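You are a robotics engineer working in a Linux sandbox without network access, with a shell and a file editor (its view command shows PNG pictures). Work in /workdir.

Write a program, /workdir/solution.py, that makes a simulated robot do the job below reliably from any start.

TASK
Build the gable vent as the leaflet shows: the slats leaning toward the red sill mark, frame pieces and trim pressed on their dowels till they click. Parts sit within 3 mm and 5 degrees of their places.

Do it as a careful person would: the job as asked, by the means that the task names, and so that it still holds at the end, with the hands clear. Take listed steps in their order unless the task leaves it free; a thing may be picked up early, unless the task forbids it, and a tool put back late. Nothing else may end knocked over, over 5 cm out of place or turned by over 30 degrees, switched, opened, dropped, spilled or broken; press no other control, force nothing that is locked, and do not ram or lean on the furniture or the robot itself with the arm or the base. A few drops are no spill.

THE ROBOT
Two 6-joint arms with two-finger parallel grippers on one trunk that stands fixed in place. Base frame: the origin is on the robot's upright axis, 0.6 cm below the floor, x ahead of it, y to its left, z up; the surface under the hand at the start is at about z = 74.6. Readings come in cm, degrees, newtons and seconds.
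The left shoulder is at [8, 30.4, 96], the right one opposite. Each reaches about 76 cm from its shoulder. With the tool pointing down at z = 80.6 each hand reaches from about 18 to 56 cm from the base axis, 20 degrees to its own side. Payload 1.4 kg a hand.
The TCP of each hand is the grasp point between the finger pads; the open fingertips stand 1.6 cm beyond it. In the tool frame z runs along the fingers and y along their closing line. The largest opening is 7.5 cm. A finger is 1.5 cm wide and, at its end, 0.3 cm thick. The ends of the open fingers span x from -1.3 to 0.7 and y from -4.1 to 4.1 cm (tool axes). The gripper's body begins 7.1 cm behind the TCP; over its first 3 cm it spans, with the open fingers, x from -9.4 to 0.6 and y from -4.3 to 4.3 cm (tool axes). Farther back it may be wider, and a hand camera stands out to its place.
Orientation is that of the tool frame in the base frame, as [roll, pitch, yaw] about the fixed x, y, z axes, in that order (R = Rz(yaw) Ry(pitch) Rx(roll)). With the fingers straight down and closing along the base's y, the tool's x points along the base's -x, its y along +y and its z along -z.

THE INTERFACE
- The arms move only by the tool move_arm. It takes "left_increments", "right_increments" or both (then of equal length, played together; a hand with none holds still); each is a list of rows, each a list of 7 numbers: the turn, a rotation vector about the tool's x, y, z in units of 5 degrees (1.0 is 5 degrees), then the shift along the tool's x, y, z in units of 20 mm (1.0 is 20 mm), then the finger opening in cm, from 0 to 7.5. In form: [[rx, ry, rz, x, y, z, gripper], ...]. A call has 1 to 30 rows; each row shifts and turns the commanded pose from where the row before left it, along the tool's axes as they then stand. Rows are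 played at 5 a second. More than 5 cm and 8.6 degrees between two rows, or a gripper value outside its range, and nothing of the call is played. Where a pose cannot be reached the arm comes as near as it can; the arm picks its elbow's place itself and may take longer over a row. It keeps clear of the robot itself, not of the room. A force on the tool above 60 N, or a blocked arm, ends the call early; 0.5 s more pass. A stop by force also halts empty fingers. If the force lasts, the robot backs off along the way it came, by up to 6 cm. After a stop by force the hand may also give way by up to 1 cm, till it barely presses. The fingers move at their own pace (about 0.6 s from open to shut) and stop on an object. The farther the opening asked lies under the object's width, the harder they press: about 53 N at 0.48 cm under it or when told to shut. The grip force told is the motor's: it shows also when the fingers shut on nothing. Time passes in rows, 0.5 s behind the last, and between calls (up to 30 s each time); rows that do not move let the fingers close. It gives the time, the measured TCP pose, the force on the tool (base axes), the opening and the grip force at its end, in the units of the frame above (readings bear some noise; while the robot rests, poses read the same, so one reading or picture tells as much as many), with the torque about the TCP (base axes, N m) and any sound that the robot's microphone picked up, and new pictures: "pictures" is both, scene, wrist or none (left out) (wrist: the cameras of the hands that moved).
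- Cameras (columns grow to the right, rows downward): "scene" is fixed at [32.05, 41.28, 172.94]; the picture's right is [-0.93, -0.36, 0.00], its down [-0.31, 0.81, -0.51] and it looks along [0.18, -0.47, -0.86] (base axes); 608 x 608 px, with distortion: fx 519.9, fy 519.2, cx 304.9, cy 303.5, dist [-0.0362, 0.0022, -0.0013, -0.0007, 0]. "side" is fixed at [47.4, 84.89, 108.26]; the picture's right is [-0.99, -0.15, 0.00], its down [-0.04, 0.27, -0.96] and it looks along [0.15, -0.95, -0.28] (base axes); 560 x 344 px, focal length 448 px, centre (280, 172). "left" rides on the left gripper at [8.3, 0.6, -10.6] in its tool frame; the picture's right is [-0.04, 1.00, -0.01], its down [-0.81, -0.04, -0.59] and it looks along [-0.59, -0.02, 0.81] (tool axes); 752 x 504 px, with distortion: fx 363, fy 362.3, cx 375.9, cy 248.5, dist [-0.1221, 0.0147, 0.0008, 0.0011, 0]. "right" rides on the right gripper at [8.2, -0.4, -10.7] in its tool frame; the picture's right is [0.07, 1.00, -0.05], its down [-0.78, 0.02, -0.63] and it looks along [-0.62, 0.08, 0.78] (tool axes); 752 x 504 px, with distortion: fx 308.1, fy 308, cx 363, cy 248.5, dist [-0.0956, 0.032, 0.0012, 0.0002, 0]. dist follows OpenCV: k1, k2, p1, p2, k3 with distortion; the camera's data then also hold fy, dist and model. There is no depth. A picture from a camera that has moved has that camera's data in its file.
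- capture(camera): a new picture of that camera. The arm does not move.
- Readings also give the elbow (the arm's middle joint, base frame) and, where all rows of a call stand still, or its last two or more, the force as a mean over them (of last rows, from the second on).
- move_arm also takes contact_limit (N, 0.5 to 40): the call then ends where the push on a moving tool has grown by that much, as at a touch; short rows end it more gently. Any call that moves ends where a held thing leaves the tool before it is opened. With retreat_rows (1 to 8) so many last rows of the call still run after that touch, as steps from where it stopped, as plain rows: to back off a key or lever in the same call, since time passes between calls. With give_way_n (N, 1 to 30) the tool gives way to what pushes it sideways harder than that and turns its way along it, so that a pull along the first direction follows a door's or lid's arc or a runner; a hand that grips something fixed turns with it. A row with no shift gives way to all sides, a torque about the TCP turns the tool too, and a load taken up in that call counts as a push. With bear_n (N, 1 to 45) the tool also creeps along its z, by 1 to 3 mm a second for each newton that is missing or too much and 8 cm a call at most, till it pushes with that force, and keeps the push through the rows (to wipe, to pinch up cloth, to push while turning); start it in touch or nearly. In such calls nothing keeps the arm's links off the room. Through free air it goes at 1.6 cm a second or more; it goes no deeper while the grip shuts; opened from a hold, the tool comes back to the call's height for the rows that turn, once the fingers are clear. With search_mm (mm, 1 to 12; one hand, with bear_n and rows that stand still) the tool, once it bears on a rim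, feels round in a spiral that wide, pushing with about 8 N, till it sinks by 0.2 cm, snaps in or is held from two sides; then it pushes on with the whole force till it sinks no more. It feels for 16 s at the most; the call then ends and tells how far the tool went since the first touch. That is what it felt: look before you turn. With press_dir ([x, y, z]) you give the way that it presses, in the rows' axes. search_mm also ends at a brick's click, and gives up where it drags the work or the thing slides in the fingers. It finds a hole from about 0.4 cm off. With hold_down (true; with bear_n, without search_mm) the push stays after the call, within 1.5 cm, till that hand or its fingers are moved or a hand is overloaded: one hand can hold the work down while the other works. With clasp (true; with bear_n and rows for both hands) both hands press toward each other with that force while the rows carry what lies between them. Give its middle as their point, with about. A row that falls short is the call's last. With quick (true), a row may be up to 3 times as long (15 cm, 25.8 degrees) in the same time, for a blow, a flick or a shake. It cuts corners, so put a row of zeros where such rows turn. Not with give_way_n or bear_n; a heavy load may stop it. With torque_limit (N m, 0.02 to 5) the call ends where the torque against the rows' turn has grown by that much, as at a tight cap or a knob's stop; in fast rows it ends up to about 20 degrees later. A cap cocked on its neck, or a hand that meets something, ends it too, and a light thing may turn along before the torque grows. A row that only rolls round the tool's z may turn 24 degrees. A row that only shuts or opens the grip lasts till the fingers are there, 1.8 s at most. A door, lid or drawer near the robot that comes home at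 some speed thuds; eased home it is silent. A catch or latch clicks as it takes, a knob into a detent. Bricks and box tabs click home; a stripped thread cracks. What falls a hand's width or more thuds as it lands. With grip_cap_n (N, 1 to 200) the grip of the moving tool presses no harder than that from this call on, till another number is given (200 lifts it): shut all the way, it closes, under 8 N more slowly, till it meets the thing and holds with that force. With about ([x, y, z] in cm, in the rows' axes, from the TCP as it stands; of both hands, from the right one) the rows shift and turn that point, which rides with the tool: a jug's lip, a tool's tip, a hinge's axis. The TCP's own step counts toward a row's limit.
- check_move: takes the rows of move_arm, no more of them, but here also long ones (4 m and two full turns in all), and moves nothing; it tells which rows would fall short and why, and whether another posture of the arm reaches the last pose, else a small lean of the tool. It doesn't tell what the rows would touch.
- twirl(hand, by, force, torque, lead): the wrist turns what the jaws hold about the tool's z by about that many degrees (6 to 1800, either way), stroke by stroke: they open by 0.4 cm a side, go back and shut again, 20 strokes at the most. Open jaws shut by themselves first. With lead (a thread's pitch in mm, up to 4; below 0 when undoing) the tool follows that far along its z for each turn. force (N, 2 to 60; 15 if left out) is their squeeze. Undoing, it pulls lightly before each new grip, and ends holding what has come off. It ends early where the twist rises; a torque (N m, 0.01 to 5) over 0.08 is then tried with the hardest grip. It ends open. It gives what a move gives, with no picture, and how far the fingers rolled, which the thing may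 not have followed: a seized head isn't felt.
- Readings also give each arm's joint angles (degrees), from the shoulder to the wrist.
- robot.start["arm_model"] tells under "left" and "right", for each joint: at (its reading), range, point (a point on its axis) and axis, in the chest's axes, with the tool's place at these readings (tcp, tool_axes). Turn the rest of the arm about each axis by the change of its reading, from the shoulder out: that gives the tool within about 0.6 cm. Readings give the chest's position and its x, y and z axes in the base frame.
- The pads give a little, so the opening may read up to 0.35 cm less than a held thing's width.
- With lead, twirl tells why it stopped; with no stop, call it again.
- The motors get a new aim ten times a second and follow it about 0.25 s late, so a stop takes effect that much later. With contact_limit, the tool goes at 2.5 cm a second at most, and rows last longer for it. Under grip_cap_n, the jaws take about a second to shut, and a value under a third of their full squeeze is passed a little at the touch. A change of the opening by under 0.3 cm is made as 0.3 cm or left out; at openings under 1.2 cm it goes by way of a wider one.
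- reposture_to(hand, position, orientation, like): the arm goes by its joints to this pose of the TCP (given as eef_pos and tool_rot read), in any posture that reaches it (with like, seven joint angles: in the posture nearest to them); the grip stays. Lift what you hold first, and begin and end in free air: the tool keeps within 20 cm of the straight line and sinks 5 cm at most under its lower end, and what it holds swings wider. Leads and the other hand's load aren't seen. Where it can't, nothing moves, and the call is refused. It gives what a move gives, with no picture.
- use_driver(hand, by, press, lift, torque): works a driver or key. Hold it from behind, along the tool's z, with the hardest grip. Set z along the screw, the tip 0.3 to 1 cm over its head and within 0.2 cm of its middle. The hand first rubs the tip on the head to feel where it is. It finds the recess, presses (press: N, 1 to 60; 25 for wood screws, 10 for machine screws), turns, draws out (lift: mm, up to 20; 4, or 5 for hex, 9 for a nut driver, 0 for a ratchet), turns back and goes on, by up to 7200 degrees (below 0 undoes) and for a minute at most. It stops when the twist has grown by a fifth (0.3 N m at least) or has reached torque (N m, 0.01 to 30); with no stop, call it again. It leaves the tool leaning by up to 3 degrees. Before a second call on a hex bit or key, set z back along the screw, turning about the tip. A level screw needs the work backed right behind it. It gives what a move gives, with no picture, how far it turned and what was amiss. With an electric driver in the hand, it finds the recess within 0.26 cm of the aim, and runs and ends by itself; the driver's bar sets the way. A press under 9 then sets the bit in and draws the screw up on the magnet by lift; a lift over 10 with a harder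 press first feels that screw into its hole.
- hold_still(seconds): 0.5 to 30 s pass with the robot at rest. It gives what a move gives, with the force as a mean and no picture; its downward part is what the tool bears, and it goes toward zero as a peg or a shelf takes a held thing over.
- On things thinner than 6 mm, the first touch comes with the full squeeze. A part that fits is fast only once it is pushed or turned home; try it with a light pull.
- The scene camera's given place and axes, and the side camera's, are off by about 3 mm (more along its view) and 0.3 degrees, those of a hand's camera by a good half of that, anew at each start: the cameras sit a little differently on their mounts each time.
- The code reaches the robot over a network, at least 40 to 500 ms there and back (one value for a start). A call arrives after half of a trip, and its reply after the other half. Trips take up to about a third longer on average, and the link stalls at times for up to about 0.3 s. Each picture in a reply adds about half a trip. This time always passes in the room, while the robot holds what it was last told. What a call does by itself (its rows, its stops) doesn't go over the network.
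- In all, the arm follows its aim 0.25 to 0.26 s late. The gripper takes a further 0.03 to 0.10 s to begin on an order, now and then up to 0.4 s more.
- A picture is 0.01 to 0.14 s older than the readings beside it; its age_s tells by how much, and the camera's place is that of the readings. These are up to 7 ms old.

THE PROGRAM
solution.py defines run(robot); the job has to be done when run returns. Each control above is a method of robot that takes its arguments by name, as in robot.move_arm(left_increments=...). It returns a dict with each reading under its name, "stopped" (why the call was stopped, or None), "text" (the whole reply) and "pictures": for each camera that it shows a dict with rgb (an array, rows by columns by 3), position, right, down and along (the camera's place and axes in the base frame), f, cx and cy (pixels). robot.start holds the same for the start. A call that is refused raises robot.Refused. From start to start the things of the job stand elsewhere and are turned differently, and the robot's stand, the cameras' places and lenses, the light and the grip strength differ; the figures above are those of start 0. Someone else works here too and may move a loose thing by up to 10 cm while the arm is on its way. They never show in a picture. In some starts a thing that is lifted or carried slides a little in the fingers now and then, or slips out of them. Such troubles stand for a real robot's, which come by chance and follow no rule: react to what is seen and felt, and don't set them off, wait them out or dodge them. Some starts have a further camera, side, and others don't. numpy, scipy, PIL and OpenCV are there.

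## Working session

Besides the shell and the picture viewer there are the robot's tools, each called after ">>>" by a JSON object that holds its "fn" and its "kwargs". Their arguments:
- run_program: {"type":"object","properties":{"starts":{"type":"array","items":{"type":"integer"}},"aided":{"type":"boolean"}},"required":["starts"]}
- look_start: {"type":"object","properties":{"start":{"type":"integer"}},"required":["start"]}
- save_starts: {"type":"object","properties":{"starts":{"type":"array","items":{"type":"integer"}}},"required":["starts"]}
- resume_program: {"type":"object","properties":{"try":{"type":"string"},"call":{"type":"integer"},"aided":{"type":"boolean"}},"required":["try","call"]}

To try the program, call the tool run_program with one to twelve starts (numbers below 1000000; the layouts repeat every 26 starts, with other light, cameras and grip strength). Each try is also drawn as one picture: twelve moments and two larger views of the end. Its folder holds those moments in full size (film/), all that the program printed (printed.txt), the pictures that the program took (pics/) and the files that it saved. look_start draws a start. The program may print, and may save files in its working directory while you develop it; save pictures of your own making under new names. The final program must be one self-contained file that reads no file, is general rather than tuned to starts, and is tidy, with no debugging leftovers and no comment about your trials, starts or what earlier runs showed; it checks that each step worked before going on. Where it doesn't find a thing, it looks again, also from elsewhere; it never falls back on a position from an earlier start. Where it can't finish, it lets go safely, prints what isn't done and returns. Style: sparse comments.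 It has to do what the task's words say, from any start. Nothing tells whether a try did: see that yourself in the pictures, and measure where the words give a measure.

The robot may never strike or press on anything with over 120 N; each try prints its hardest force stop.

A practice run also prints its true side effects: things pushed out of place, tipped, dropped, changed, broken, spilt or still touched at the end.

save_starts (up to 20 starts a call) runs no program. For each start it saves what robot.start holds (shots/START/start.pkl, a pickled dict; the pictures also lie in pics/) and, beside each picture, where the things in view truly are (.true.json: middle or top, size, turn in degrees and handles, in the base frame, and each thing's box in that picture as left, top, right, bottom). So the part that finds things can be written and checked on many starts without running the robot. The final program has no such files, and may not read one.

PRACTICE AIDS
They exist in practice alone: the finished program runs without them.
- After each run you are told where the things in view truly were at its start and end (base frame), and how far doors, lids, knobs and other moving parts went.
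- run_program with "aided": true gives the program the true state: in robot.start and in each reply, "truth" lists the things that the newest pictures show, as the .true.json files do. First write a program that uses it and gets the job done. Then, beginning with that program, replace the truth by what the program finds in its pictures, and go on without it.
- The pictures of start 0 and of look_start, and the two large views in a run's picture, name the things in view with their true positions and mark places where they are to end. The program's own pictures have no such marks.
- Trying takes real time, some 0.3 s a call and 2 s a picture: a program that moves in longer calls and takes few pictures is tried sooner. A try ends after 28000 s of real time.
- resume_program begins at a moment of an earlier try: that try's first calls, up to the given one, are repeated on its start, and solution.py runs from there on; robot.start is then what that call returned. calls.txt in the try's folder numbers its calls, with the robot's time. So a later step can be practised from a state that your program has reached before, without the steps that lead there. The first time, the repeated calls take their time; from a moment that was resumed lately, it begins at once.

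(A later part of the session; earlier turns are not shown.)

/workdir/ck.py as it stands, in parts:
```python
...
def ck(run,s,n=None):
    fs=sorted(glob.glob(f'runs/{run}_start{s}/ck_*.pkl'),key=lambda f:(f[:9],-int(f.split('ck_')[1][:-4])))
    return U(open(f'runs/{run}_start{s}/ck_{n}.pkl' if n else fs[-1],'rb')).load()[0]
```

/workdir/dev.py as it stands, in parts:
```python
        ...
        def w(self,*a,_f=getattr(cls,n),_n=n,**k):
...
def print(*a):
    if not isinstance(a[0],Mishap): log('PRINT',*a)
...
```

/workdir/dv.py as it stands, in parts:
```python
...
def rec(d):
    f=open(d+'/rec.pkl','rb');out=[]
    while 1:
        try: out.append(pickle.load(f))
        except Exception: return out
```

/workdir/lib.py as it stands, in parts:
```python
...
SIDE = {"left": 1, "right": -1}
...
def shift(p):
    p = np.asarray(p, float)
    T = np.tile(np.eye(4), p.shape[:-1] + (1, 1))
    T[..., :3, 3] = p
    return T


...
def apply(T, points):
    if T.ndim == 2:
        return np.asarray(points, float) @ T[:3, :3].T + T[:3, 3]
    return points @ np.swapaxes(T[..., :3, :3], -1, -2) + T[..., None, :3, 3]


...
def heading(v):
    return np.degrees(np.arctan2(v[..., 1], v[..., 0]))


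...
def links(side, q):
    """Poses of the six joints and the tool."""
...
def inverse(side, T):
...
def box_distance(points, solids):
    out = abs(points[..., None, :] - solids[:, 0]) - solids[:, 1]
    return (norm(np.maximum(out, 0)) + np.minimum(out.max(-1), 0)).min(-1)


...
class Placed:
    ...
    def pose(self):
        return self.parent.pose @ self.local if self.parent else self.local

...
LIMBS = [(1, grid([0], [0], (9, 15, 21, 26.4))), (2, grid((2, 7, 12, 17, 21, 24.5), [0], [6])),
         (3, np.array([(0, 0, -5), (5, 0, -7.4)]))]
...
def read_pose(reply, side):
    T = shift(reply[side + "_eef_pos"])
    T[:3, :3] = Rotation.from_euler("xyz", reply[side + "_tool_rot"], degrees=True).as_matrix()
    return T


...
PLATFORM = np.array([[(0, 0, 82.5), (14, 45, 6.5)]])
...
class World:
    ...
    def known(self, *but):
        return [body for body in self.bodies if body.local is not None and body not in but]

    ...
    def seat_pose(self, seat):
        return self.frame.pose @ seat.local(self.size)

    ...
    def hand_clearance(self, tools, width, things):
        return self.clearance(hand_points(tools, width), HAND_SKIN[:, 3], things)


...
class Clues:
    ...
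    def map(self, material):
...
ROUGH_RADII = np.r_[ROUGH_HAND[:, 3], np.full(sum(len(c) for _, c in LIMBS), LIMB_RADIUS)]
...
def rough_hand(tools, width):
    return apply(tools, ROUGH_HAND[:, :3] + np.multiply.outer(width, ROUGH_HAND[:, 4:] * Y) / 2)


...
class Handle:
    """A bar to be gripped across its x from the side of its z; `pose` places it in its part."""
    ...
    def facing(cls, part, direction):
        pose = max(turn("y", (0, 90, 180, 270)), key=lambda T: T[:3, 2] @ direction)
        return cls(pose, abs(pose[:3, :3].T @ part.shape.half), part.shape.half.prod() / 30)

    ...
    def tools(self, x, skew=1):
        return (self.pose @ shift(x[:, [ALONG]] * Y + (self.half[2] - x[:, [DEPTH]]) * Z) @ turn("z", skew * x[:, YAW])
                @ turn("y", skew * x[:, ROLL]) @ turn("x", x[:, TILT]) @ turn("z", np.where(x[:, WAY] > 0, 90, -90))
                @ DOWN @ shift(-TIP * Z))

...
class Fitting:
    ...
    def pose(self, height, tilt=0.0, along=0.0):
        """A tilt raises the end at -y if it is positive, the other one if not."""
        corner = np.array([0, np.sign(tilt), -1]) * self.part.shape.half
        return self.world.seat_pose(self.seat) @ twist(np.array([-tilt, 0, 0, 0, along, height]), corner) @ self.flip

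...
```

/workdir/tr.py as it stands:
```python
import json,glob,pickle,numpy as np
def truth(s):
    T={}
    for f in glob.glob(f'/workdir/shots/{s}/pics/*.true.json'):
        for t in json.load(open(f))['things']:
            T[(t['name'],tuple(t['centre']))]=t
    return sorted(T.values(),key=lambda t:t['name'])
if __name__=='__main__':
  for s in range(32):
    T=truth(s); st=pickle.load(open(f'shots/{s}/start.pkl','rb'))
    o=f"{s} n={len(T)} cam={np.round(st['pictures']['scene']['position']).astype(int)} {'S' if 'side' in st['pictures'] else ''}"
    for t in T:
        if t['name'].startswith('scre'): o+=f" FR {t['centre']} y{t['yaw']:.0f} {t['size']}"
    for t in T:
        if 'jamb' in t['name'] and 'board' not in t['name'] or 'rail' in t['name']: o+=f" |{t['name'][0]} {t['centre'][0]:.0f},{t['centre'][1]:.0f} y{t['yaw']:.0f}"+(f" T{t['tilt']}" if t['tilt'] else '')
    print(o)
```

```bash
cd /workdir && cat src/c_vision.py src/f_finding.py
```

```text
# ---------------------------------------------------------------- pictures

OPPONENT = np.array([[0.3, 0.5, 0.2], [1.1, -1.1, 0], [0.45, 0.45, -0.9]], np.float32)


def lookup(image, uv):
    """Bilinear samples of an image at any array of pixel positions."""
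    flat = np.asarray(uv, np.float32).reshape(-1, 2)
    padded = np.zeros((len(flat) // 512 * 512 + 512, 2), np.float32)
    padded[:len(flat)] = flat
    out = cv2.remap(image, padded.reshape(-1, 512, 2), None, cv2.INTER_LINEAR, borderMode=cv2.BORDER_REPLICATE)
    return out.reshape(len(padded), -1)[:len(flat)].reshape(np.shape(uv)[:-1] + image.shape[2:])


def likeness(material, rgb):
    """From 0 to 1: how well colours suit a material."""
    r, g, b = np.moveaxis(np.log(rgb + 12), -1, 0)
    red, yellow, glare = r - g, g - b, ramp(rgb[..., 0], 215, 250)
    if material == "any":
        return np.ones_like(red)
    if material == "green":
        return ramp(red, -0.02, -0.1)
    if material == "screen":
        return ramp(rgb[..., 1], 170, 110) * ramp(abs(red), 0.25, 0.14) * ramp(yellow, 0.25, 0.12)
    if material == "red":
        return ramp(red, 0.3, 0.55)
    if material == "cedar":
        return ramp(red, 0.18, 0.3)
    if material == "white":
        return ramp(abs(red), 0.17, 0.11) * ramp(yellow, 0.17, 0.08) * ramp(rgb[..., 1], 35, 70)
    return ramp(red, -0.1, -0.02) * ramp(red, 0.38, 0.27) * ramp(yellow + 0.05 * glare, 0.02, 0.09)


class View:
    """A picture with its camera; `blocked` marks the pixels that the robot covers."""

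    def __init__(self, picture):
        self.rgb = np.ascontiguousarray(picture["rgb"], np.uint8)
        self.size = np.array(self.rgb.shape[1::-1])
        self.focal = np.array([picture["f"], picture.get("fy", picture["f"])])
        self.centre = np.array([picture["cx"], picture["cy"]])
        self.dist = np.array(picture.get("dist", np.zeros(5)), float)
        self.pose = shift(picture["position"])
        self.pose[:3, :3] = Rotation.from_matrix(np.transpose([picture[k] for k in ("right", "down", "along")])).as_matrix()
        self.widest = 1.3 * norm(self.size / 2 / self.focal)
        self.blocked = np.zeros(self.rgb.shape[:2], np.uint8)
        self.smooth = cv2.GaussianBlur(self.rgb.astype(np.float32), (0, 0), 0.7)
        colour = self.smooth @ OPPONENT.T
        self.light = cv2.GaussianBlur(colour[..., 0], (0, 0), 3) + 40
        self.slopes = [cv2.Scharr(colour, cv2.CV_32F, *d, scale=1 / 32) for d in ((1, 0), (0, 1))]
        self.grain = np.percentile(norm(self.slopes[0][::3, ::3]), 35)

    @property
    def eye(self):
        return self.pose[:3, 3]

    def project(self, points):
        p = (points - self.eye) @ self.pose[:3, :3]
        depth = np.maximum(p[..., 2], 1e-2)
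        x, y = p[..., 0] / depth, p[..., 1] / depth
        k1, k2, p1, p2, k3 = self.dist
        near = x * x + y * y < self.widest ** 2
        r = np.where(near, x * x + y * y, self.widest ** 2)
        gain = 1 + r * (k1 + r * (k2 + r * k3))
        u = x * gain + near * (2 * p1 * x * y + p2 * (r + 2 * x * x))
        v = y * gain + near * (2 * p2 * x * y + p1 * (r + 2 * y * y))
        return np.clip(np.stack([u, v], -1) * self.focal + self.centre, -4000, 4000)

    def rays(self, uv):
        flat = seen = (uv - self.centre) / self.focal
        for _ in range(10):
            rays = np.concatenate([flat, np.ones_like(flat[..., :1])], -1) @ self.pose[:3, :3].T
            flat = flat + seen - (self.project(self.eye + rays) - self.centre) / self.focal
        return rays

    def free(self, uv, border=3):
        inside = ((uv > border) & (uv < self.size - 1 - border)).all(-1)
        px = np.clip(np.rint(uv).astype(int), 0, self.size - 1)
        return inside & (self.blocked[px[..., 1], px[..., 0]] == 0)

    def sees(self, points, things):
        seen = self.free(self.project(points))
        for thing in things if seen.any() else ():
            back = inv(thing.pose)
            eye, index = apply(back, self.eye), np.flatnonzero(seen)
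            rays = apply(back, points[index]) - eye
            near = norm(np.cross(unit(rays), eye)) < norm(thing.shape.half)
            index, rays = index[near], rays[near] + 1e-9
            for centre, half in thing.shape.boxes:
                a, b = (centre - half + 0.012 - eye) / rays, (centre + half - 0.012 - eye) / rays
                enter, leave = np.minimum(a, b).max(1), np.maximum(a, b).min(1)
                seen[index[(enter < leave) & (enter < 1) & (leave > 0)]] = False
        return seen

    def likeness(self, material, uv):
        return likeness(material, lookup(self.smooth, uv))


def outline(view, thing, others, spacing):
    """Visible edge samples: place, picture normal, weight, half length in pixels, which sides show the thing."""
    shape, R = thing.shape, thing.pose[:3, :3]
    points = apply(thing.pose, shape.points)
    uv = view.project(points)
    run = view.project(points + shape.steps @ R.T) - uv
    share = np.minimum(norm(run) * np.maximum(shape.weights, 1) / spacing, 1) * view.free(uv) * (norm(points - view.eye) > 5)
    index = np.flatnonzero(np.diff(np.floor(np.r_[0, np.cumsum(share)] + 0.5)))
    index = index[view.sees(points[index], [thing, *others])]
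    points, uv, run = points[index], uv[index], run[index]
    normal = unit(run[:, ::-1] * (1, -1))
    inward = np.einsum("nfk,nk->nf", view.project(points[:, None] + shape.faces[index] @ R.T * 0.5) - uv[:, None], normal)
    sides = np.stack([(inward < -0.8).any(1), (inward > 0.8).any(1)], 1)
    reach = np.minimum(shape.room[index] * norm(run) / norm(shape.steps[index]) * 0.7, 4)
    found = [(points, normal, np.minimum(shape.weights[index], 1), reach, sides)]
    for k, foot in enumerate(shape.dowels):
        rings = apply(thing.pose, foot + shape.dowel_rings)
        across = 2 * shape.dowel_rings[0, 0, 0] * view.focal[0] / norm(rings[0, 0] - view.eye)
        if across < 5 or not view.sees(rings.mean(1)[1:], [thing, *others]).all():
            continue
        flat = view.project(rings)
        up = np.radians(heading(flat[2].mean(0) - flat[0].mean(0)))
        a = up + np.radians([90, 270, 90, 270, 0, 180, 45, 135, 225, 315][:10 if across > 12 else 6])
        normal = np.c_[np.cos(a), np.sin(a)]
        best = (flat.reshape(-1, 2) @ normal.T).argmax(0)
        points = rings.reshape(-1, 3)[best]
        k4 = best[:4] % rings.shape[1]
        points[:4] = rings[0, k4] + (rings[1, k4] - rings[0, k4]) * np.array([0.3, 0.3, 0.7, 0.7])[:, None]
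        keep = view.sees(points, [thing, *others])
        n = keep.sum()
        found.append((points[keep], normal[keep], np.ones(n), np.full(n, across / 10), np.zeros((n, 2), bool)))
    return [np.concatenate(column) for column in zip(*found)]


class Edges:
    """The picture's edges near a model's outline: per sample, a few offsets along the normal with their strengths."""

    def __init__(self, views, things, others, pivot, root, spacing, widest):
        rows = []
        for view, thing in itertools.product(views, things):
            rest = [t for t in (*things, *others) if t is not thing]
            points, normal, weight, reach, sides = outline(view, thing, rest, spacing)
            if not len(points):
                continue
            uv = view.project(points)
            slope = np.einsum("nak,nk->na", view.project(points[:, None] + 0.01 * np.eye(3)) - uv[:, None], normal) * 100
            arm = points - pivot
            jacobian = np.c_[np.radians(np.cross(arm, slope)), slope, (arm * slope).sum(1)]
            span = int(np.clip(2.5 * np.percentile(norm(jacobian[:, :len(root)] @ root), 90) + 3, 4, widest))
            offset, strength = self.search(view, thing.shape.material, uv, normal, reach, sides, span)
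            rows.append((jacobian, weight, offset, strength, slope))
        self.count = sum(len(r[0]) for r in rows)
        if self.count:
            self.jacobian, self.weight, self.offset, self.strength, self.slope = map(np.concatenate, zip(*rows))

    @staticmethod
    def search(view, material, uv, normal, reach, sides, span, keep=7):
        tangent = normal[:, ::-1] * (1, -1)
        steps = np.arange(-span - 1, span + 2)
        spots = uv[:, None] + steps[:, None] * normal[:, None]
        taps = spots + (np.linspace(-1, 1, 3)[:, None, None] * reach[:, None] * tangent)[:, :, None]
        gx, gy = (lookup(g, taps).mean(0) for g in view.slopes)
        across, along = (norm(gx * d[:, 0, None, None] + gy * d[:, 1, None, None]) for d in (normal, tangent))
        before, here, after = across[:, :-2], across[:, 1:-1], across[:, 2:]
        clear = np.maximum(here - 1.2 * along[:, 1:-1] - 0.6 * view.grain, 0) * ((here > before) & (here >= after))
        clear = clear / (clear + 0.012 * lookup(view.light, spots[:, 1:-1]))
        offset = steps[1:-1] + np.clip(0.5 * (after - before) / np.maximum(2 * here - before - after, 1e-6), -0.5, 0.5)
        for side, k in zip(sides.T, (-2, 2)):
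            like = view.likeness(material, spots[side, 1:-1] + k * normal[side, None])
            clear[side] *= 0.15 + 0.85 * like
        best = np.argsort(-clear, 1)[:, :keep]
        return np.take_along_axis(offset, best, 1), np.take_along_axis(clear, best, 1)

    def match(self, moved, blur):
        return self.strength * np.exp(-0.5 * ((self.offset - moved[:, None]) / blur) ** 2)

    def score(self, moved, blur):
        return self.weight @ self.match(moved, blur).max(1)

    def explore(self, J, home, count):
        """Good starting points among many random draws from the prior."""
        draws = np.random.default_rng(0).normal(size=(count, J.shape[1])) * np.linspace(0.3, 1.4, count)[:, None] + home
        blur = np.clip(np.median(norm(J)) / 3, 1.2, 4)
        steps = np.arange(-45, 46)
        table = (self.strength[:, :, None] * np.exp(-0.5 * ((self.offset[:, :, None] - steps) / blur) ** 2)).max(1)
        cells = np.clip(np.rint(draws @ J.T).astype(int) + 45, 0, 90)
        scores = table[np.arange(len(J)), cells] @ self.weight - ((draws - home) ** 2).sum(1) / 2
        return draws[np.argsort(-scores)[:8]], blur

    def descend(self, J, home, u, blurs):
        for blur in blurs:
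            match = self.match(J @ u, blur)
            total = match.sum(1)
            aim = (match * self.offset).sum(1) / (total + 1e-9)
            w = self.weight * total / (total + 0.15) / max(blur, 0.8) ** 2
            u = np.linalg.solve((J.T * w) @ J + np.eye(len(u)), (J.T * w) @ aim + home)
        return self.score(J @ u, 1.0) - ((u - home) ** 2).sum() / 2, u, w, aim


def agreement(met):
    """From 0 to 1, out of how much was met and how much was looked for: of a whole outline, and of its ends."""
    return min(met[0, 0] / (met[0, 1] + 2), 1.35 * (met[1, 0] + 2) / (met[1, 1] + 3))


class Fit:
    """Moves things as one body, within the prior `root`, till their outlines meet the pictures' edges.

    A seventh row of root lets their size change. info and pull are the normal equations for a further twist and
    change of size."""

    def __init__(self, views, things, others, root, pivot=None, spacing=7, draws=1500, rounds=3, fine=False):
        pivot = things[0].middle if pivot is None else pivot
        others = [t for t in others if t not in things]
        u = np.zeros(root.shape[1])
        self.motion, self.growth = np.eye(4), 0.0
        for k in range(fine, fine + rounds):
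            moved = [Thing(t.kind, t.shape.scaled(1 + self.growth), self.motion @ t.pose) for t in things]
            edges = Edges(views, moved, others, apply(self.motion, pivot), root, spacing * (1 if k else 1.5),
                          (40, 7, 4)[min(k, 2)])
            if edges.count < 8:
                self.met = np.zeros((2, 2))
                break
            J = edges.jacobian[:, :len(root)] @ root
            starts, blurs = [0 * u], [2, 1.5, 1, 0.8, 0.7] if k < 2 else [0.8, 0.7, 0.6]
            if k == 0 and draws:
                more, blur = edges.explore(J, -u, draws)
                starts, blurs = starts + list(more), np.geomspace(1.5 * blur, 1, 8)
            _, step, w, aim = max((edges.descend(J, -u, start, blurs) for start in starts), key=lambda r: r[0])
            u = u + step
            self.motion, self.growth = twist(root @ u, pivot), sum(root[6:] @ u)
            weights = edges.weight * (unit(edges.slope) @ moved[0].pose[:3, 1]) ** [[0], [2]]
            self.met = np.c_[weights @ edges.match(J @ step, 1.0).max(1), weights.sum(1)]
            self.info, self.pull = (edges.jacobian.T * w) @ edges.jacobian, (edges.jacobian.T * w) @ (aim - J @ step)
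        self.pose, self.quality, self.count = self.motion @ things[0].pose, agreement(self.met), self.met[0, 1]


# ---------------------------------------------------------------- finding what has no place yet

WORK_AREA = np.array([(15, -75), (85, 75)])
BEARINGS = 24
FLAT = ("frame", "board")
HALF_TURNS = np.array([np.eye(4), *(turn(axis, 180) for axis in "zxy")])


class Clues:
    """A picture's straight edges, and coarse maps of where an edge has a material on one side."""

    def __init__(self, view):
        self.view, self.maps = view, {}
        colour = view.smooth @ OPPONENT.T
        colour = np.dstack([np.sqrt(colour[..., 0]) * 16, 128 + colour[..., 1:] * 400 / view.light[..., None]])
        finder = cv2.createLineSegmentDetector(cv2.LSD_REFINE_STD, 0.6)
        found = [finder.detect(layer)[0] for layer in cv2.split(np.clip(colour, 0, 255).astype(np.uint8))]
        ends = np.vstack([np.zeros((0, 2, 2)), *(f.reshape(-1, 2, 2) for f in found if f is not None)])
        self.ends = ends[(norm(ends[:, 1] - ends[:, 0]) > 22) & view.free(ends.mean(1))]
        a = np.radians(np.arange(BEARINGS) * 360 / BEARINGS)
        self.ways, self.edges = np.c_[np.cos(a), np.sin(a)].astype(np.float32), []
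        gx, gy = (cv2.resize(g, None, fx=0.5, fy=0.5, interpolation=cv2.INTER_AREA) for g in view.slopes)
        xx, xy, yy = ((u * v).sum(-1) for u, v in ((gx, gx), (gx, gy), (gy, gy)))
        for c, s in self.ways[:BEARINGS // 2]:
            across = abs(c * c * xx + 2 * c * s * xy + s * s * yy)
            clear = np.maximum(np.sqrt(across) - 2.5 * np.sqrt(abs(xx + yy - across)) - 1.2 * view.grain, 0)
            self.edges.append(clear / (clear + 0.01 * view.light[::2, ::2]))

    def map(self, material):
        if material not in self.maps:
            like, layers = likeness(material, self.view.smooth).astype(np.float32), []
            for way, edges in zip(self.ways, 2 * self.edges):
                beside = cv2.warpAffine(like, np.c_[2 * np.eye(2), 0.5 + 2.5 * way], edges.shape[::-1],
                                        flags=cv2.WARP_INVERSE_MAP | cv2.INTER_LINEAR)
                layer = cv2.dilate(np.uint8(255 * edges * beside), np.ones((3, 3)))
                layers.append(cv2.blur(layer, (3, 3)))
            self.maps[material] = np.array(layers)
        return self.maps[material]

    def support(self, material, uv, inward):
        cells = np.clip(uv, 0, self.view.size - 1).astype(int) // 2
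        bearing = np.rint(heading(inward) * BEARINGS / 360).astype(int) % BEARINGS
        return self.map(material)[bearing, cells[..., 1], cells[..., 0]] / 255

    def rays(self, material, things):
        """Rays to both ends of the edges that no known thing explains; seen from above, the material is on their right."""
        view, ends = self.view, np.vstack([self.ends, self.ends[:, ::-1]])
        explained = np.zeros_like(view.blocked)
        for thing in things:
            for uv in view.project(outline(view, thing, [t for t in things if t is not thing], 2)[0]):
                cv2.circle(explained, np.rint(uv).astype(int).tolist(), 3, 1, -1)
        run = ends[:, 1] - ends[:, 0]
        spots = ends[:, :1] + np.linspace(0.1, 0.9, 9)[:, None] * run[:, None]
        like = view.likeness(material, spots + 2.5 * unit(run[:, None, ::-1] * (-1, 1))).mean(1)
        return view.rays(ends[(like > 0.5) & (lookup(explained, spots).mean(1) < 0.6)])


def at_height(view, rays, height):
    return view.eye + rays * ((height - view.eye[2]) / np.minimum(rays[..., 2], -0.05))[..., None]


def along_edges(ends, length, step):
    """Poses with y along each edge, at every place where a longer edge of this length could have its middle."""
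    run, middle = ends[:, 1] - ends[:, 0], ends.mean(1)
    inside = ((middle[:, :2] > WORK_AREA[0]) & (middle[:, :2] < WORK_AREA[1])).all(1)
    shifts = np.arange(-30, 31) * step
    i, k = np.nonzero((inside & (norm(run) > length / 4))[:, None] & (abs(shifts) < (length - norm(run)[:, None]) / 2 + step))
    poses, y = shift(middle[i] + unit(run[i]) * shifts[k, None]), unit(run[i])
    x = unit(np.cross(y, Z))
    poses[:, :3, :3] = np.stack([x, y, np.cross(x, y)], -1)
    return poses


class Finder:
    def __init__(self, world, views):
        self.world, self.views, self.clues = world, views, [Clues(view) for view in views]

    def level_guesses(self, material, half, heights, attitudes, things):
        poses = []
        for clues in self.clues:
            rays = clues.rays(material, things)
            for attitude, height in itertools.product(attitudes, heights):
                w, l, h = abs(attitude[:3, :3] @ half)
                edges = along_edges(at_height(clues.view, rays, self.world.table + height + 2 * h), 2 * l, 0.6)
                poses.append(edges @ shift((w, 0, -h)) @ attitude)
        return np.concatenate(poses)

    def slanted_guesses(self, material, half, things):
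        heights = self.world.table + grid(*[np.arange(0, 12, 0.4)] * 2)
        lines, merits = [], []
        for clues in self.clues:
            ends = at_height(clues.view, clues.rays(material, things)[:, None], heights)
            run, merit, seen = ends[:, :, 1] - ends[:, :, 0], 0, 0.5
            for other in (c for c in self.clues if c is not clues):
                uv = other.view.project(ends[:, :, :1] + np.linspace(0.1, 0.9, 5)[:, None] * run[:, :, None])
                side, free = (uv[:, :, -1:] - uv[:, :, :1])[..., ::-1] * (-1, 1), other.view.free(uv)
                merit = merit + np.maximum(*((other.support(material, uv, k * side) * free).mean(-1) for k in (-1, 1)))
                seen = seen + free.mean(-1)
            merit = merit / seen * np.sqrt(norm(run)) * (norm(run) < 2 * half[1] + 0.5) * (abs(unit(run)[..., 2]) < 0.75)
            best = np.argsort(-merit, 1)[:, :3]
            lines += list(np.take_along_axis(ends, best[..., None, None], 1).reshape(-1, 2, 3))
            merits += list(np.take_along_axis(merit, best, 1).ravel())
        edges = along_edges(np.reshape(lines, (-1, 2, 3))[np.argsort(merits)[-150:]], 2 * half[1], 0.8)
        rolls = turn("y", np.arange(0, 360, 15))[:, None] @ shift(half * [(1, 0, -1), (-1, 0, -1)])
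        poses = (edges[:, None] @ rolls.reshape(-1, 4, 4)).reshape(-1, 4, 4)
        return poses[poses[:, 2, 3] - abs(poses[:, 2, :3]) @ half > self.world.table - 0.5][-80000:]

    def rank(self, material, half, poses, things):
        """Orders poses of a box by how well the pictures bear it out."""
        core = apply(poses, grid((-0.6, 0.6), (-0.85, -0.3, 0.3, 0.85), [0]) * half)
        like, seen = 0, 0.3
        for view in self.views:
            uv = view.project(core)
            like, seen = like + (view.likeness(material, uv) * view.free(uv)).mean(1), seen + view.free(uv).mean(1)
        like = like / seen
        for thing in things:
            like = like * (box_distance(apply(inv(thing.pose), core), thing.shape.boxes[:1]).min(1) > -0.1)
        index = np.argsort(-like)[:8000]
        index = index[like[index] > 0.2]
        poses, met, total = poses[index], 0, 60
        for clues, k, (s, t) in itertools.product(self.clues, range(3), grid((-1, 1), (-1, 1))):
            view, (along, u, v) = clues.view, np.roll(np.eye(3), -k, 0) * [[1], [s], [t]]
            count = int(half[k] / 1.2) + 1
            spots = (u + v + (np.arange(count)[:, None] * 2 + 1 - count) / count * along) * half
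            uv = view.project(apply(poses, np.vstack([spots, (u + v - along) * half, (u + v + along) * half, 0 * Z])))
            run = uv[:, -2] - uv[:, -3]
            inward = run[:, ::-1] * (-1, 1)
            inward *= np.sign((inward * (uv[:, -1] - uv[:, 0])).sum(1, keepdims=True))
            eye = apply(inv(poses), view.eye[None])[:, 0] - spots[0]
            weight = view.free(uv[:, :-3]) * ((np.maximum(eye @ u, eye @ v) > 0) * np.minimum(norm(run), 300) ** 0.7 / count)[:, None]
            met, total = met + (weight * clues.support(material, uv[:, :-3], inward[:, None])).sum(1), total + weight.sum(1)
        return poses[np.argsort(-met / total * np.sqrt(like[index]))]

    def guesses(self, kind, slanted):
        """Distinct likely poses, the best first."""
        world, shape = self.world, self.world.shapes[kind]
        material, half, top, things = shape.material, shape.half, 0, [b.at(b.pose) for b in world.known()]
        if kind == "frame":
            material, half, top = "screen", np.array([*WINDOW, 0.01]) * world.size, shape.half[2]
        if kind in FLAT:
            poses = self.level_guesses(material, half, [2 * top], turn("z", (0, 90)), things)
        elif slanted:
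            poses = self.slanted_guesses(material, half, things)
        else:
            poses = self.level_guesses(material, half, (0, 2 * BOARD[2] * world.size), turn("y", (0, 90)), things)
        poses = self.rank(material, half, poses, things) @ shift(-top * Z)
        while len(poses):
            yield poses[0]
            off = abs(apply(inv(poses[0]) @ poses, CORNERS * half)) - half
            poses = poses[abs(off).max((1, 2)) > 0.9]

    def judge(self, thing, looseness, **options):
        """Fits a guess; gives the evidence for it, its grade from 0 to 1, and the thing."""
        world, others = self.world, [b.at(b.pose) for b in self.world.known()]
        size_error = 0.6 * norm(world.belief.root(world.rows[:1])[0])
        errors = (0.05, 0.05, 1.5, 0.4, 0.4, 0.03, size_error) if thing.kind in FLAT else (2, 2, 1.5, 0.3, 0.3, 0.25)
        fit = Fit(self.views, [thing], others, looseness * np.diag(errors), **options)
        thing, grade = Thing(thing.kind, thing.shape.scaled(1 + fit.growth), fit.pose), fit.quality
        for material, points, enough in thing.shape.patches:
            points = apply(thing.pose, points * thing.shape.half)
            like = np.concatenate([v.likeness(material, v.project(points))[v.sees(points, others)] for v in self.views])
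            grade *= min((like.sum() + enough) / (len(like) + 1.5) / enough, 1)
        inner = apply(thing.pose, np.vstack([thing.shape.hull, thing.shape.hull * (0.3, 1, 0.3)]))
        overlap = -world.clearance(inner[None], 0, others)[0, 1:].min(initial=inner[:, 2].min() - world.table)
        grade *= ramp(overlap, 0.75, 0.25)
        return (grade - 0.3) * fit.count, grade, thing

    def best_way_round(self, kinds, thing):
        options = []
        for kind in kinds:
            shape = thing.shape if kind == thing.kind else self.world.shapes[kind]
            for pose in thing.pose @ (HALF_TURNS[:2] if kind in FLAT else HALF_TURNS[::len(shape.flips)]):
                evidence, grade, turned = self.judge(Thing(kind, shape, pose), 0.6, draws=400, spacing=4)
                options.append((evidence + 0.08 * abs(evidence) * pose[2, 2], grade, turned))
        return max(options, key=lambda o: o[0])[1:]

    def find(self, kinds, least, slanted=False):
        """Gives places to the missing bodies of these kinds, which share one outline; tells whether it found any."""
        world, found = self.world, False
        while missing := [b for b in world.bodies if b.kind in kinds and b.local is None]:
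            poses = [p for odd in {False, slanted} for p in itertools.islice(self.guesses(kinds[0], odd), 4 + len(missing))]
            options = [self.judge(missing[0].at(pose), 1, draws=600, spacing=9) for pose in poses]
            options = sorted(options, key=lambda o: -o[1] * np.sqrt(max(o[0], 1)))[:2]
            options = [self.best_way_round({b.kind for b in missing}, thing) for _, _, thing in options]
            grade, thing = max(options, key=lambda o: o[0], default=(0, None))
            if grade < least:
                break
            body, found = next(b for b in missing if b.kind == thing.kind), True
            world.correct((world.size * (thing.shape.half[1] / body.shape.half[1] - 1), 0))
            body.put(max(thing.pose @ body.shape.flips, key=lambda T: T[2, 2]), 1, 0.7 if len(self.views) == 1 else 0.15)
            body.grade = grade
            if body.kind in FLAT:
                world.lay_flat(body)
        return found

    def table_edge(self):
        """The table's near edge: its inward normal and its distance from the robot."""
        angle, distance = grid(np.radians(np.arange(-25, 25, 0.3)), np.arange(12, 42, 0.3)).T
        lines = np.c_[np.cos(angle), np.sin(angle), distance]
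        inland = np.min([lines @ (*b.middle[:2], -1) for b in self.world.known(*self.world.parts)], 0)
        lines = lines[inland >= min(10, inland.max())]
        normals = lines[:, None] * (1, 1, 0)
        points = normals * lines[:, None, 2:] + np.cross(Z, normals) * np.arange(-60, 61, 4)[:, None] + self.world.table * Z
        met, total = 0, 15
        for clues in self.clues:
            uv = clues.view.project(points)
            free = clues.view.free(uv)
            met = met + (clues.support("any", uv, np.gradient(uv, axis=1)[..., ::-1] * (-1, 1)) * free).sum(1)
            total = total + free.sum(1)
        return lines[np.argmax(met / total)]
```

```bash
cd /workdir && cat dev.py; cat lb; cat ck.py; cat t4.py | tail -40; cat build.py; cat ed.py
```

```text
import pickle,time,os
np.set_printoptions(precision=2,suppress=True,linewidth=200)
REC=open('rec.pkl','wb');LOG=open('log.txt','w');DEPTH_=[0];CALLS=[0];T0=time.time()
import builtins
def log(*a): builtins.print(f'{CALLS[0]:3d}'+' '*DEPTH_[0],*a,file=LOG,flush=True)
def brief(a):
    if isinstance(a,Arm): return a.side[0].upper()
    if isinstance(a,Body): return f'{a.kind}@{np.round(a.middle).astype(int) if a.local is not None else None}'
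    if isinstance(a,Seat): return '>'+a.name
    if isinstance(a,Grasp): return f'G({a.arm.side[0]} c{a.cost:.1f} {a.x.round(1)})'
    if isinstance(a,(float,np.floating)): return f'{a:.2f}'
    if isinstance(a,(bool,np.bool_,str)): return str(a)
    if isinstance(a,tuple): return ' '.join(map(brief,a))
    return ''
def trace(cls,*names):
    for n in names:
        if not hasattr(cls,n): continue
        def w(self,*a,_f=getattr(cls,n),_n=n,**k):
            if cls is not Planner: log(_n,brief(a))
            DEPTH_[0]+=1;t=time.process_time()
            try: r=_f(self,*a,**k)
            except Mishap as e:
                if not hasattr(e,'told'): log('MISHAP',e);e.told=1
                raise
            finally: DEPTH_[0]-=1
            if cls is Planner: log(_n,brief(a),'->',brief(r),f'{time.process_time()-t:.1f}s')
            return r
        setattr(cls,n,w)
_gi=Grasp.__init__
def gi(self,arm,handle,x,cost): _gi(self,arm,handle,x,cost);self.x=x
Grasp.__init__=gi
def overlay(v,things):
    im=v.rgb[...,::-1].copy();cv2.drawContours(im,cv2.findContours(v.blocked,1,1)[0],-1,(120,0,0),1)
    for t in things:
        col={'left jamb':(255,0,0),'right jamb':(0,0,255),'rail':(255,0,255),'slat':(0,255,0),'frame':(255,255,0),'board':(0,255,255)}.get(t.kind,(255,100,0))
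        for p in v.project(outline(v,t,[o for o in things if o is not t],6)[0]): cv2.circle(im,tuple(np.rint(p*16).astype(int).tolist()),9,col,-1,cv2.LINE_AA,4)
    return im
_st=World.study;os.makedirs('ov',exist_ok=True)
def st(self,views,focus=None):
    l0=focus and focus.local;_st(self,views,focus)
    for v in views:
        n=v.arm.side[0] if v.arm else 's'
        log('see',n,' '.join(f'{b.kind[:2].upper() if b is focus else b.kind[:2]}{q*100:.0f}/{c:.0f}' for b,(q,c) in ((b,(agreement(m),m[0,1])) for b,m in v.met.items()) if c>100 or q<.45 and c>30 or b is focus or b.kind=='frame'),between(np.eye(4),inv(l0)@focus.local) if focus and v is views[-1] else '')
        cv2.imwrite(f'ov/{CALLS[0]:03d}{n}.jpg',overlay(v,[b.at(b.pose) for b in self.known()]))
World.study=st
class Spy:
    def __init__(s,robot): s.r=robot;s.start=robot.start;s.Refused=robot.Refused;s.truth=robot.start.get('truth');s.keys=set(robot.start)|{'left_mean force','right_mean force'}
    def __getattr__(s,n):
        if n[0]=='_': raise AttributeError(n)
        def f(**k):
            r=getattr(s.r,n)(**k);CALLS[0]+=1
            pickle.dump((CALLS[0],n,k,{a:b for a,b in r.items() if a!='pictures'}),REC);REC.flush()
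            if n=='capture': s.truth=r.get('truth')
            for key in r:
                if key not in s.keys and key!='taken' and 'allow a turn' not in key or key=='stopped' and r[key]: log('!!',key,':',str(r[key])[:200])
            return r
        return f
trace(Planner,'frame_move')
trace(Job,*[n for n in vars(Job) if n[0]!='_' and n not in('withdraw','slide','let_go','check','occupant','persist','build','secure','insert')])
trace(Surveyor,'survey','take_stock')
def report(w):
    import sys;sys.path.insert(0,'/workdir');import dv,tr
    T,sz=dv.from_truth(tr.truth(int(os.getcwd().split('start')[-1])));o='';ft=[x for x in T if x.kind=='frame'][0];off=w.frame.middle-ft.middle
    for b in w.bodies:
        if b.local is None: o+=f' [{b.kind} NONE]';continue
        x=min((x for x in T if x.kind==b.kind),key=lambda x:norm(x.middle-b.middle),default=b)
        d=norm(x.middle+off-b.middle);a=min(apart(b.pose@f,x.pose)[1] for f in b.shape.flips)
        o+=f' {b.kind[:2]}{b.grade*100:.0f}'+(f'({d:.1f},{a:.0f}/{getattr(x,"tilt",0):.0f})' if d>.7 or abs(a-getattr(x,"tilt",0))>4 else '')
    return f'sz{w.size-sz:+.3f} off{off} edge{w.edge}'+o
def true_of(job,kind,near):
    N={'screened back frame':'frame','cedar slat':'slat','frame rail':'rail'}
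    T=[t for t in job.robot.truth or [] if N.get(t['name'],t['name'])==kind]
    t=min(T,key=lambda t:norm(np.array(t['centre'])-near),default=None)
    return t and (t['centre'],t['yaw'],t['tilt'])
def checkpoint(job,name):
    r,job.robot=job.robot,None;pickle.dump(job,open(f'ck_{CALLS[0]}.pkl','wb'));job.robot=r;log('CHECKPOINT',name)
class _P(pickle.Pickler):
    def persistent_id(s,o):
        if isinstance(o,type) and globals().get(o.__name__) is o and o.__module__==Job.__module__: return o.__name__
class _U(pickle.Unpickler):
    def persistent_load(s,n): return globals()[n]
def checkpoint(job,name,*extra):
    r,job.robot=job.robot,None;_P(open(f'ck_{CALLS[0]}.pkl','wb')).dump((job,*extra));job.robot=r;log('CHECKPOINT',name)
def restore(robot,f):
    job,*extra=_U(open(f,'rb')).load();job.robot=Spy(robot);return (job,*extra)
_se=Rig.settle
def se(self,*a,**k):
    c=CALLS[0];e=_se(self,*a,**k);log(f'settle {e:.2f}/{a[2]} in {CALLS[0]-c}');return e
Rig.settle=se
_he=Fitting.heights
def he(self):
    import sys;log('offs' if sys._getframe(1).f_code.co_name=='insert' else 'felt',*self.offsets());return _he(self)
Fitting.heights=he
def guarded(f):
    def g(robot):
        try: f(robot)
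        except Exception:
            import traceback;log('CRASH',traceback.format_exc()[-700:])
    return g
_fi=Job.persist
def fi(self,step,*a):
    if a: checkpoint(self,a[0].name)
    _fi(self,step,*a)
    if a: log('truth',true_of(self,a[0].kind,a[0].part.middle),true_of(self,'frame',0))
Job.persist=fi
_bf=Job.bring_frame
def bf(self):
    if not hasattr(self,'rep'): self.rep=1;log(report(self.world));checkpoint(self,'surveyed')
    _bf(self)
Job.bring_frame=bf
_sg=Planner.seating
def sg(self,*a):
    import sys;r=_sg(self,*a)
    if sys._getframe(1).f_code.co_name=='get_ready' or r[0]>NO: log(f'seating {r[0]:.1f} rel {r[2]}')
    return r
Planner.seating=sg
_tr=World.trace
def tr_(self,v,b,*a):
    l=b.local;r=_tr(self,v,b,*a);log('TRACE',r,between(np.eye(4),inv(l)@b.local));return r
World.trace=tr_
_fd=Finder.find
def fd(self,*a):
    k=self.world.known();r=_fd(self,*a)
    if self.world.edge is not None:
        for b in self.world.known(*k): log('found',brief(b),f'{b.grade:.2f}',b.pose[2,:3])
    return r
Finder.find=fd
def print(*a):
    if not isinstance(a[0],Mishap): log('PRINT',*a)
_run=run
@guarded
def run(robot):
    _run(Spy(robot));import resource;log(f'END {time.time()-T0:.0f}s {time.process_time():.0f}cpu MB',resource.getrusage(0).ru_maxrss//1024)
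#!/bin/bash
# brief log of the newest run: seats, mishaps
n=${1:-$(ls /workdir/runs | tail -1 | cut -c1-3)}
for d in /workdir/runs/${n}_*; do echo "== $d"; python3 - $d <<'P'
import sys,re
o='';n=0;h=0
for l in open(sys.argv[1]+'/log.txt'):
    w=l.split()
    if len(w)<2: continue
    if w[1]=='CHECKPOINT': o+=f' {w[0]}:'+''.join(x[:2] for x in w[2:])
    elif w[1]=='offs': o+='.'
    elif w[1]=='close_on': o+='<'+l.split('G(')[1][0]+l.split(' c')[-1].split('.')[0]
    elif w[1]=='press': o+='p'
    elif 'heard' in l: o+='!' if 'snap' in l else '['+l.split(':',1)[1].strip()+']'
    elif w[1] in('MISHAP','TRACE','found','PRINT','END','CRASH','!!') or not w[0].isdigit() or 'NONE' in l: o+='\n  '+' '.join(w)[:170]+' |'
print(o)
P
done
from dv import *
import lib,sys
class U(pickle.Unpickler):
    def persistent_load(s,n): return getattr(lib,n)
def ck(run,s,n=None):
    fs=sorted(glob.glob(f'runs/{run}_start{s}/ck_*.pkl'),key=lambda f:(f[:9],-int(f.split('ck_')[1][:-4])))
    return U(open(f'runs/{run}_start{s}/ck_{n}.pkl' if n else fs[-1],'rb')).load()[0]
from ck import *
for run in glob.glob('runs/02[14]_*'):
  m=[]
  for c,n,k,r in rec(run):
    if n!='move_arm': continue
    for s in SIDE:
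        T=read_pose(r,s);B=np.concatenate([rough_hand(T,5),*[apply(links(s,inverse(s,T))[k],c) for k,c in LIMBS]]);d=box_distance(B,PLATFORM)-ROUGH_RADII;d[-12:-9]=99
        hit=any('body' in str(v) and s in k for k,v in r.items() if 'reach' in k)
        if hit: print(run,c,d.min().round(1),d.argmin(),B[d.argmin()],'wrist',B[-2],B[-1],'motor',B[33],B[35])
        else: m.append((round(d.min(),1),int(d.argmin()),*B[d.argmin()].round().tolist()))
  print(run,[tuple(map(float,x)) for x in sorted(set(m))[:4]])
print([(t['name'],t['size']) for t in tr.truth(13) if 'board' in t['name']])
job=ck('024',21,497);w=job.world;P=job.planner;seat=job.seats[8];part=[p for p in w.parts if p.kind=='slat' and not p.fixed][0];h=Handle.facing(part,Z)
for d in(.5,.8,1.2,1.6):
    g=h.tools(np.array([[1,0,0,d,.5,0,0]]))
    print(d,np.array([w.hand_clearance(w.seat_pose(seat)@shift(up*Z)@g,1.42,w.known(part)).min() for up in np.arange(0,3.1,.35)]))
import glob,sys
src=''.join(open(f).read() for f in sorted(glob.glob('/workdir/src/*.py')))
open('/workdir/lib.py','w').write(src)
if len(sys.argv)>1:
    open('/workdir/solution.py','w').write(src.rstrip()+'\n' if sys.argv[1]=='final' else src+''.join(open(f).read() for f in sys.argv[1:]))
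def sub(f,a,b):
    f=f if '.' in f else [x for x in __import__('glob').glob('/workdir/src/'+f+'_*.py')][0]
    s=open(f).read();assert s.count(a)==1,(f,a,s.count(a));open(f,'w').write(s.replace(a,b))
```

```bash
cd /workdir && cat > t4.py <<'E'
from ck import *
import tr
print([(t['name'],t['size']) for t in tr.truth(13) if 'board' in t['name'] or 'frame' in t['name'] and 'back' in t['name']])
print(sorted({t['name'] for s in range(26) for t in tr.truth(s)}))
job=ck('024',21,497);w=job.world;P=job.planner;seat=job.seats[8];part=[p for p in w.parts if p.kind=='slat' and not p.fixed][0];h=Handle.facing(part,Z)
print(w.frame.middle,heading(w.frame.pose[:2,0]),w.table,w.edge)
for d in(.5,.8,1.2,1.6):
    g=h.tools(np.array([[1,0,0,d,.5,0,0]]))
    print(d,np.array([w.hand_clearance(w.seat_pose(seat)@shift(up*Z)@g,1.42,w.known(part)).min() for up in np.arange(0,3.1,.35)]))
E
python3 t4.py; ls runs/024_start21 | head -30; ls runs/024_start21/film
```

```text
[('jamb board', [25.7, 30.5, 4.8]), ('screened back frame', [22.5, 28.6, 2.2]), ('slat board', [25.7, 30.5, 4.8])]
['cedar slat', 'frame rail', 'jamb board', 'left jamb', 'long trim', 'right jamb', 'screened back frame', 'short trim', 'slat board']
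[43.34 -1.07 74.71] -85.81974181637315 74.18955068121079 [ 1.    0.07 27.3 ]
0.5 [-0.15 -0.13 -0.05 -0.06 -0.02  0.08  0.37  0.66  0.94]
0.8 [-0.02 -0.18 -0.09 -0.08 -0.02 -0.05  0.13  0.41  0.7 ]
1.2 [-0.35 -0.06 -0.15 -0.13 -0.05 -0.06 -0.02  0.08  0.37]
1.6 [-0.17 -0.37 -0.11 -0.13 -0.17 -0.02 -0.1   0.01  0.04]
calls.txt
ck_132.pkl
ck_201.pkl
ck_281.pkl
ck_358.pkl
ck_392.pkl
ck_40.pkl
ck_425.pkl
ck_461.pkl
ck_497.pkl
ck_55.pkl
film
film.png
log.txt
ov
pics
printed.txt
rec.pkl
solution.py
00_0s.png
01_70s.png
02_155s.png
03_266s.png
04_427s.png
05_551s.png
06_701s.png
07_822s.png
08_951s.png
09_1079s.png
10_1144s.png
11_1249s.png
```

View /workdir/runs/024_start21/film.png

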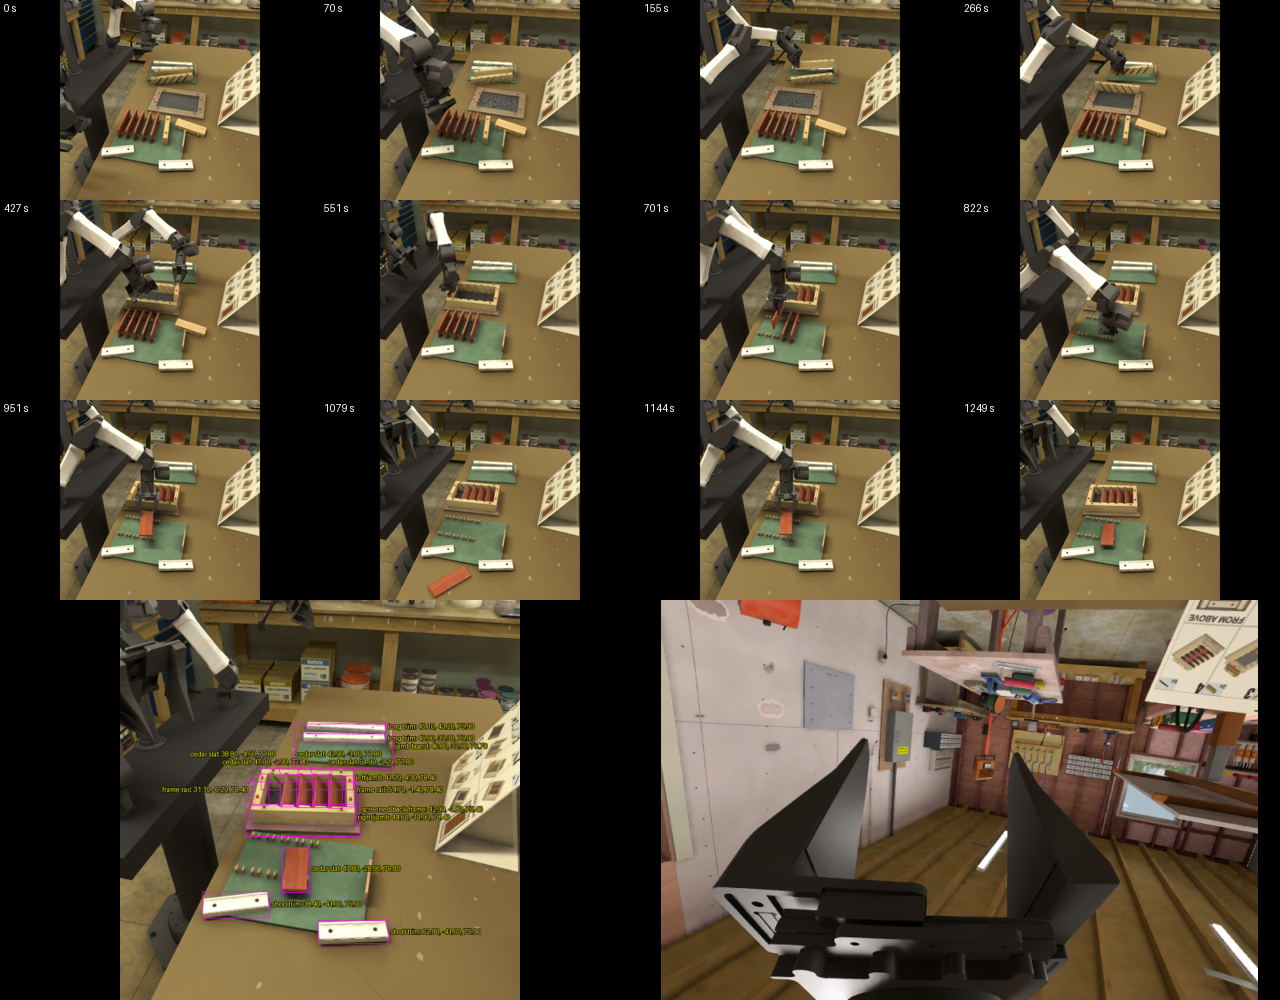

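```bash
cd /workdir && cat > t4.py <<'E'
from ck import *
import sys
for run in sorted(glob.glob(sys.argv[1])):
  m=[]
  try: R=list(rec(run))
  except Exception: continue
  for c,n,k,r in R:
    if n!='move_arm': continue
    for s in SIDE:
        T=read_pose(r,s);B=np.concatenate([rough_hand(T,5),*[apply(links(s,inverse(s,T))[k],c) for k,c in LIMBS]]);d=box_distance(B,PLATFORM)-ROUGH_RADII;up=d[-12:-9].min();d[-12:-9]=99
        hit=any('body' in str(v) and s in k for k,v in r.items() if 'reach' in k)
        if hit: print(run,c,d.min().round(1),d.argmin(),B[d.argmin()],ROUGH_RADII[d.argmin()],'up',up.round(1),'wrist',B[-2],B[-1])
        else: m.append((round(d.min(),1),int(d.argmin()),*B[d.argmin()].round().tolist(),round(up,1)))
  if m and min(m)[0]<6: print(run,[tuple(map(float,x)) for x in sorted(set(m))[:2]],min(x[-1] for x in m))
E
python3 t4.py 'runs/02[0-4]_*'
```

```text
runs/020_start18 [(3.4, 36.0, 19.0, 30.0, 89.0, 11.2), (4.6, 36.0, 20.0, 30.0, 87.0, 11.5)] 6.3
runs/021_start13 [(5.2, 32.0, 21.0, -0.0, 92.0, 10.4), (5.7, 32.0, 21.0, -1.0, 92.0, 10.6)] 4.4
runs/021_start18 [(4.4, 36.0, 20.0, 31.0, 91.0, 11.4), (5.2, 36.0, 20.0, 25.0, 92.0, 11.5)] 6.4
runs/024_start18 82 1.6 36 [17.05 20.97 87.29] 1.5 up 6.7 wrist [ 20.75  20.22 103.09] [ 22.31  25.53 102.67]
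runs/024_start18 103 0.2 36 [15.7  20.68 87.29] 1.5 up 6.8 wrist [ 19.67  20.06 103.06] [ 21.11  25.36 102.36]
runs/024_start18 123 2.3 36 [17.82 20.64 86.39] 1.5 up 6.8 wrist [ 21.51  19.75 102.18] [ 23.15  25.03 101.79]
runs/024_start18 143 1.4 34 [18.24 22.82 91.67] 3.6 up 5.1 wrist [16.44 22.31 96.02] [17.49 27.58 94.62]
runs/024_start18 [(1.2, 35.0, 17.0, 23.0, 93.0, 4.9), (1.3, 35.0, 17.0, 23.0, 93.0, 4.9)] 3.6
runs/024_start21 [(4.9, 0.0, 15.0, -18.0, 94.0, 9.7), (5.6, 36.0, 21.0, 14.0, 86.0, 8.1)] 4.7
```

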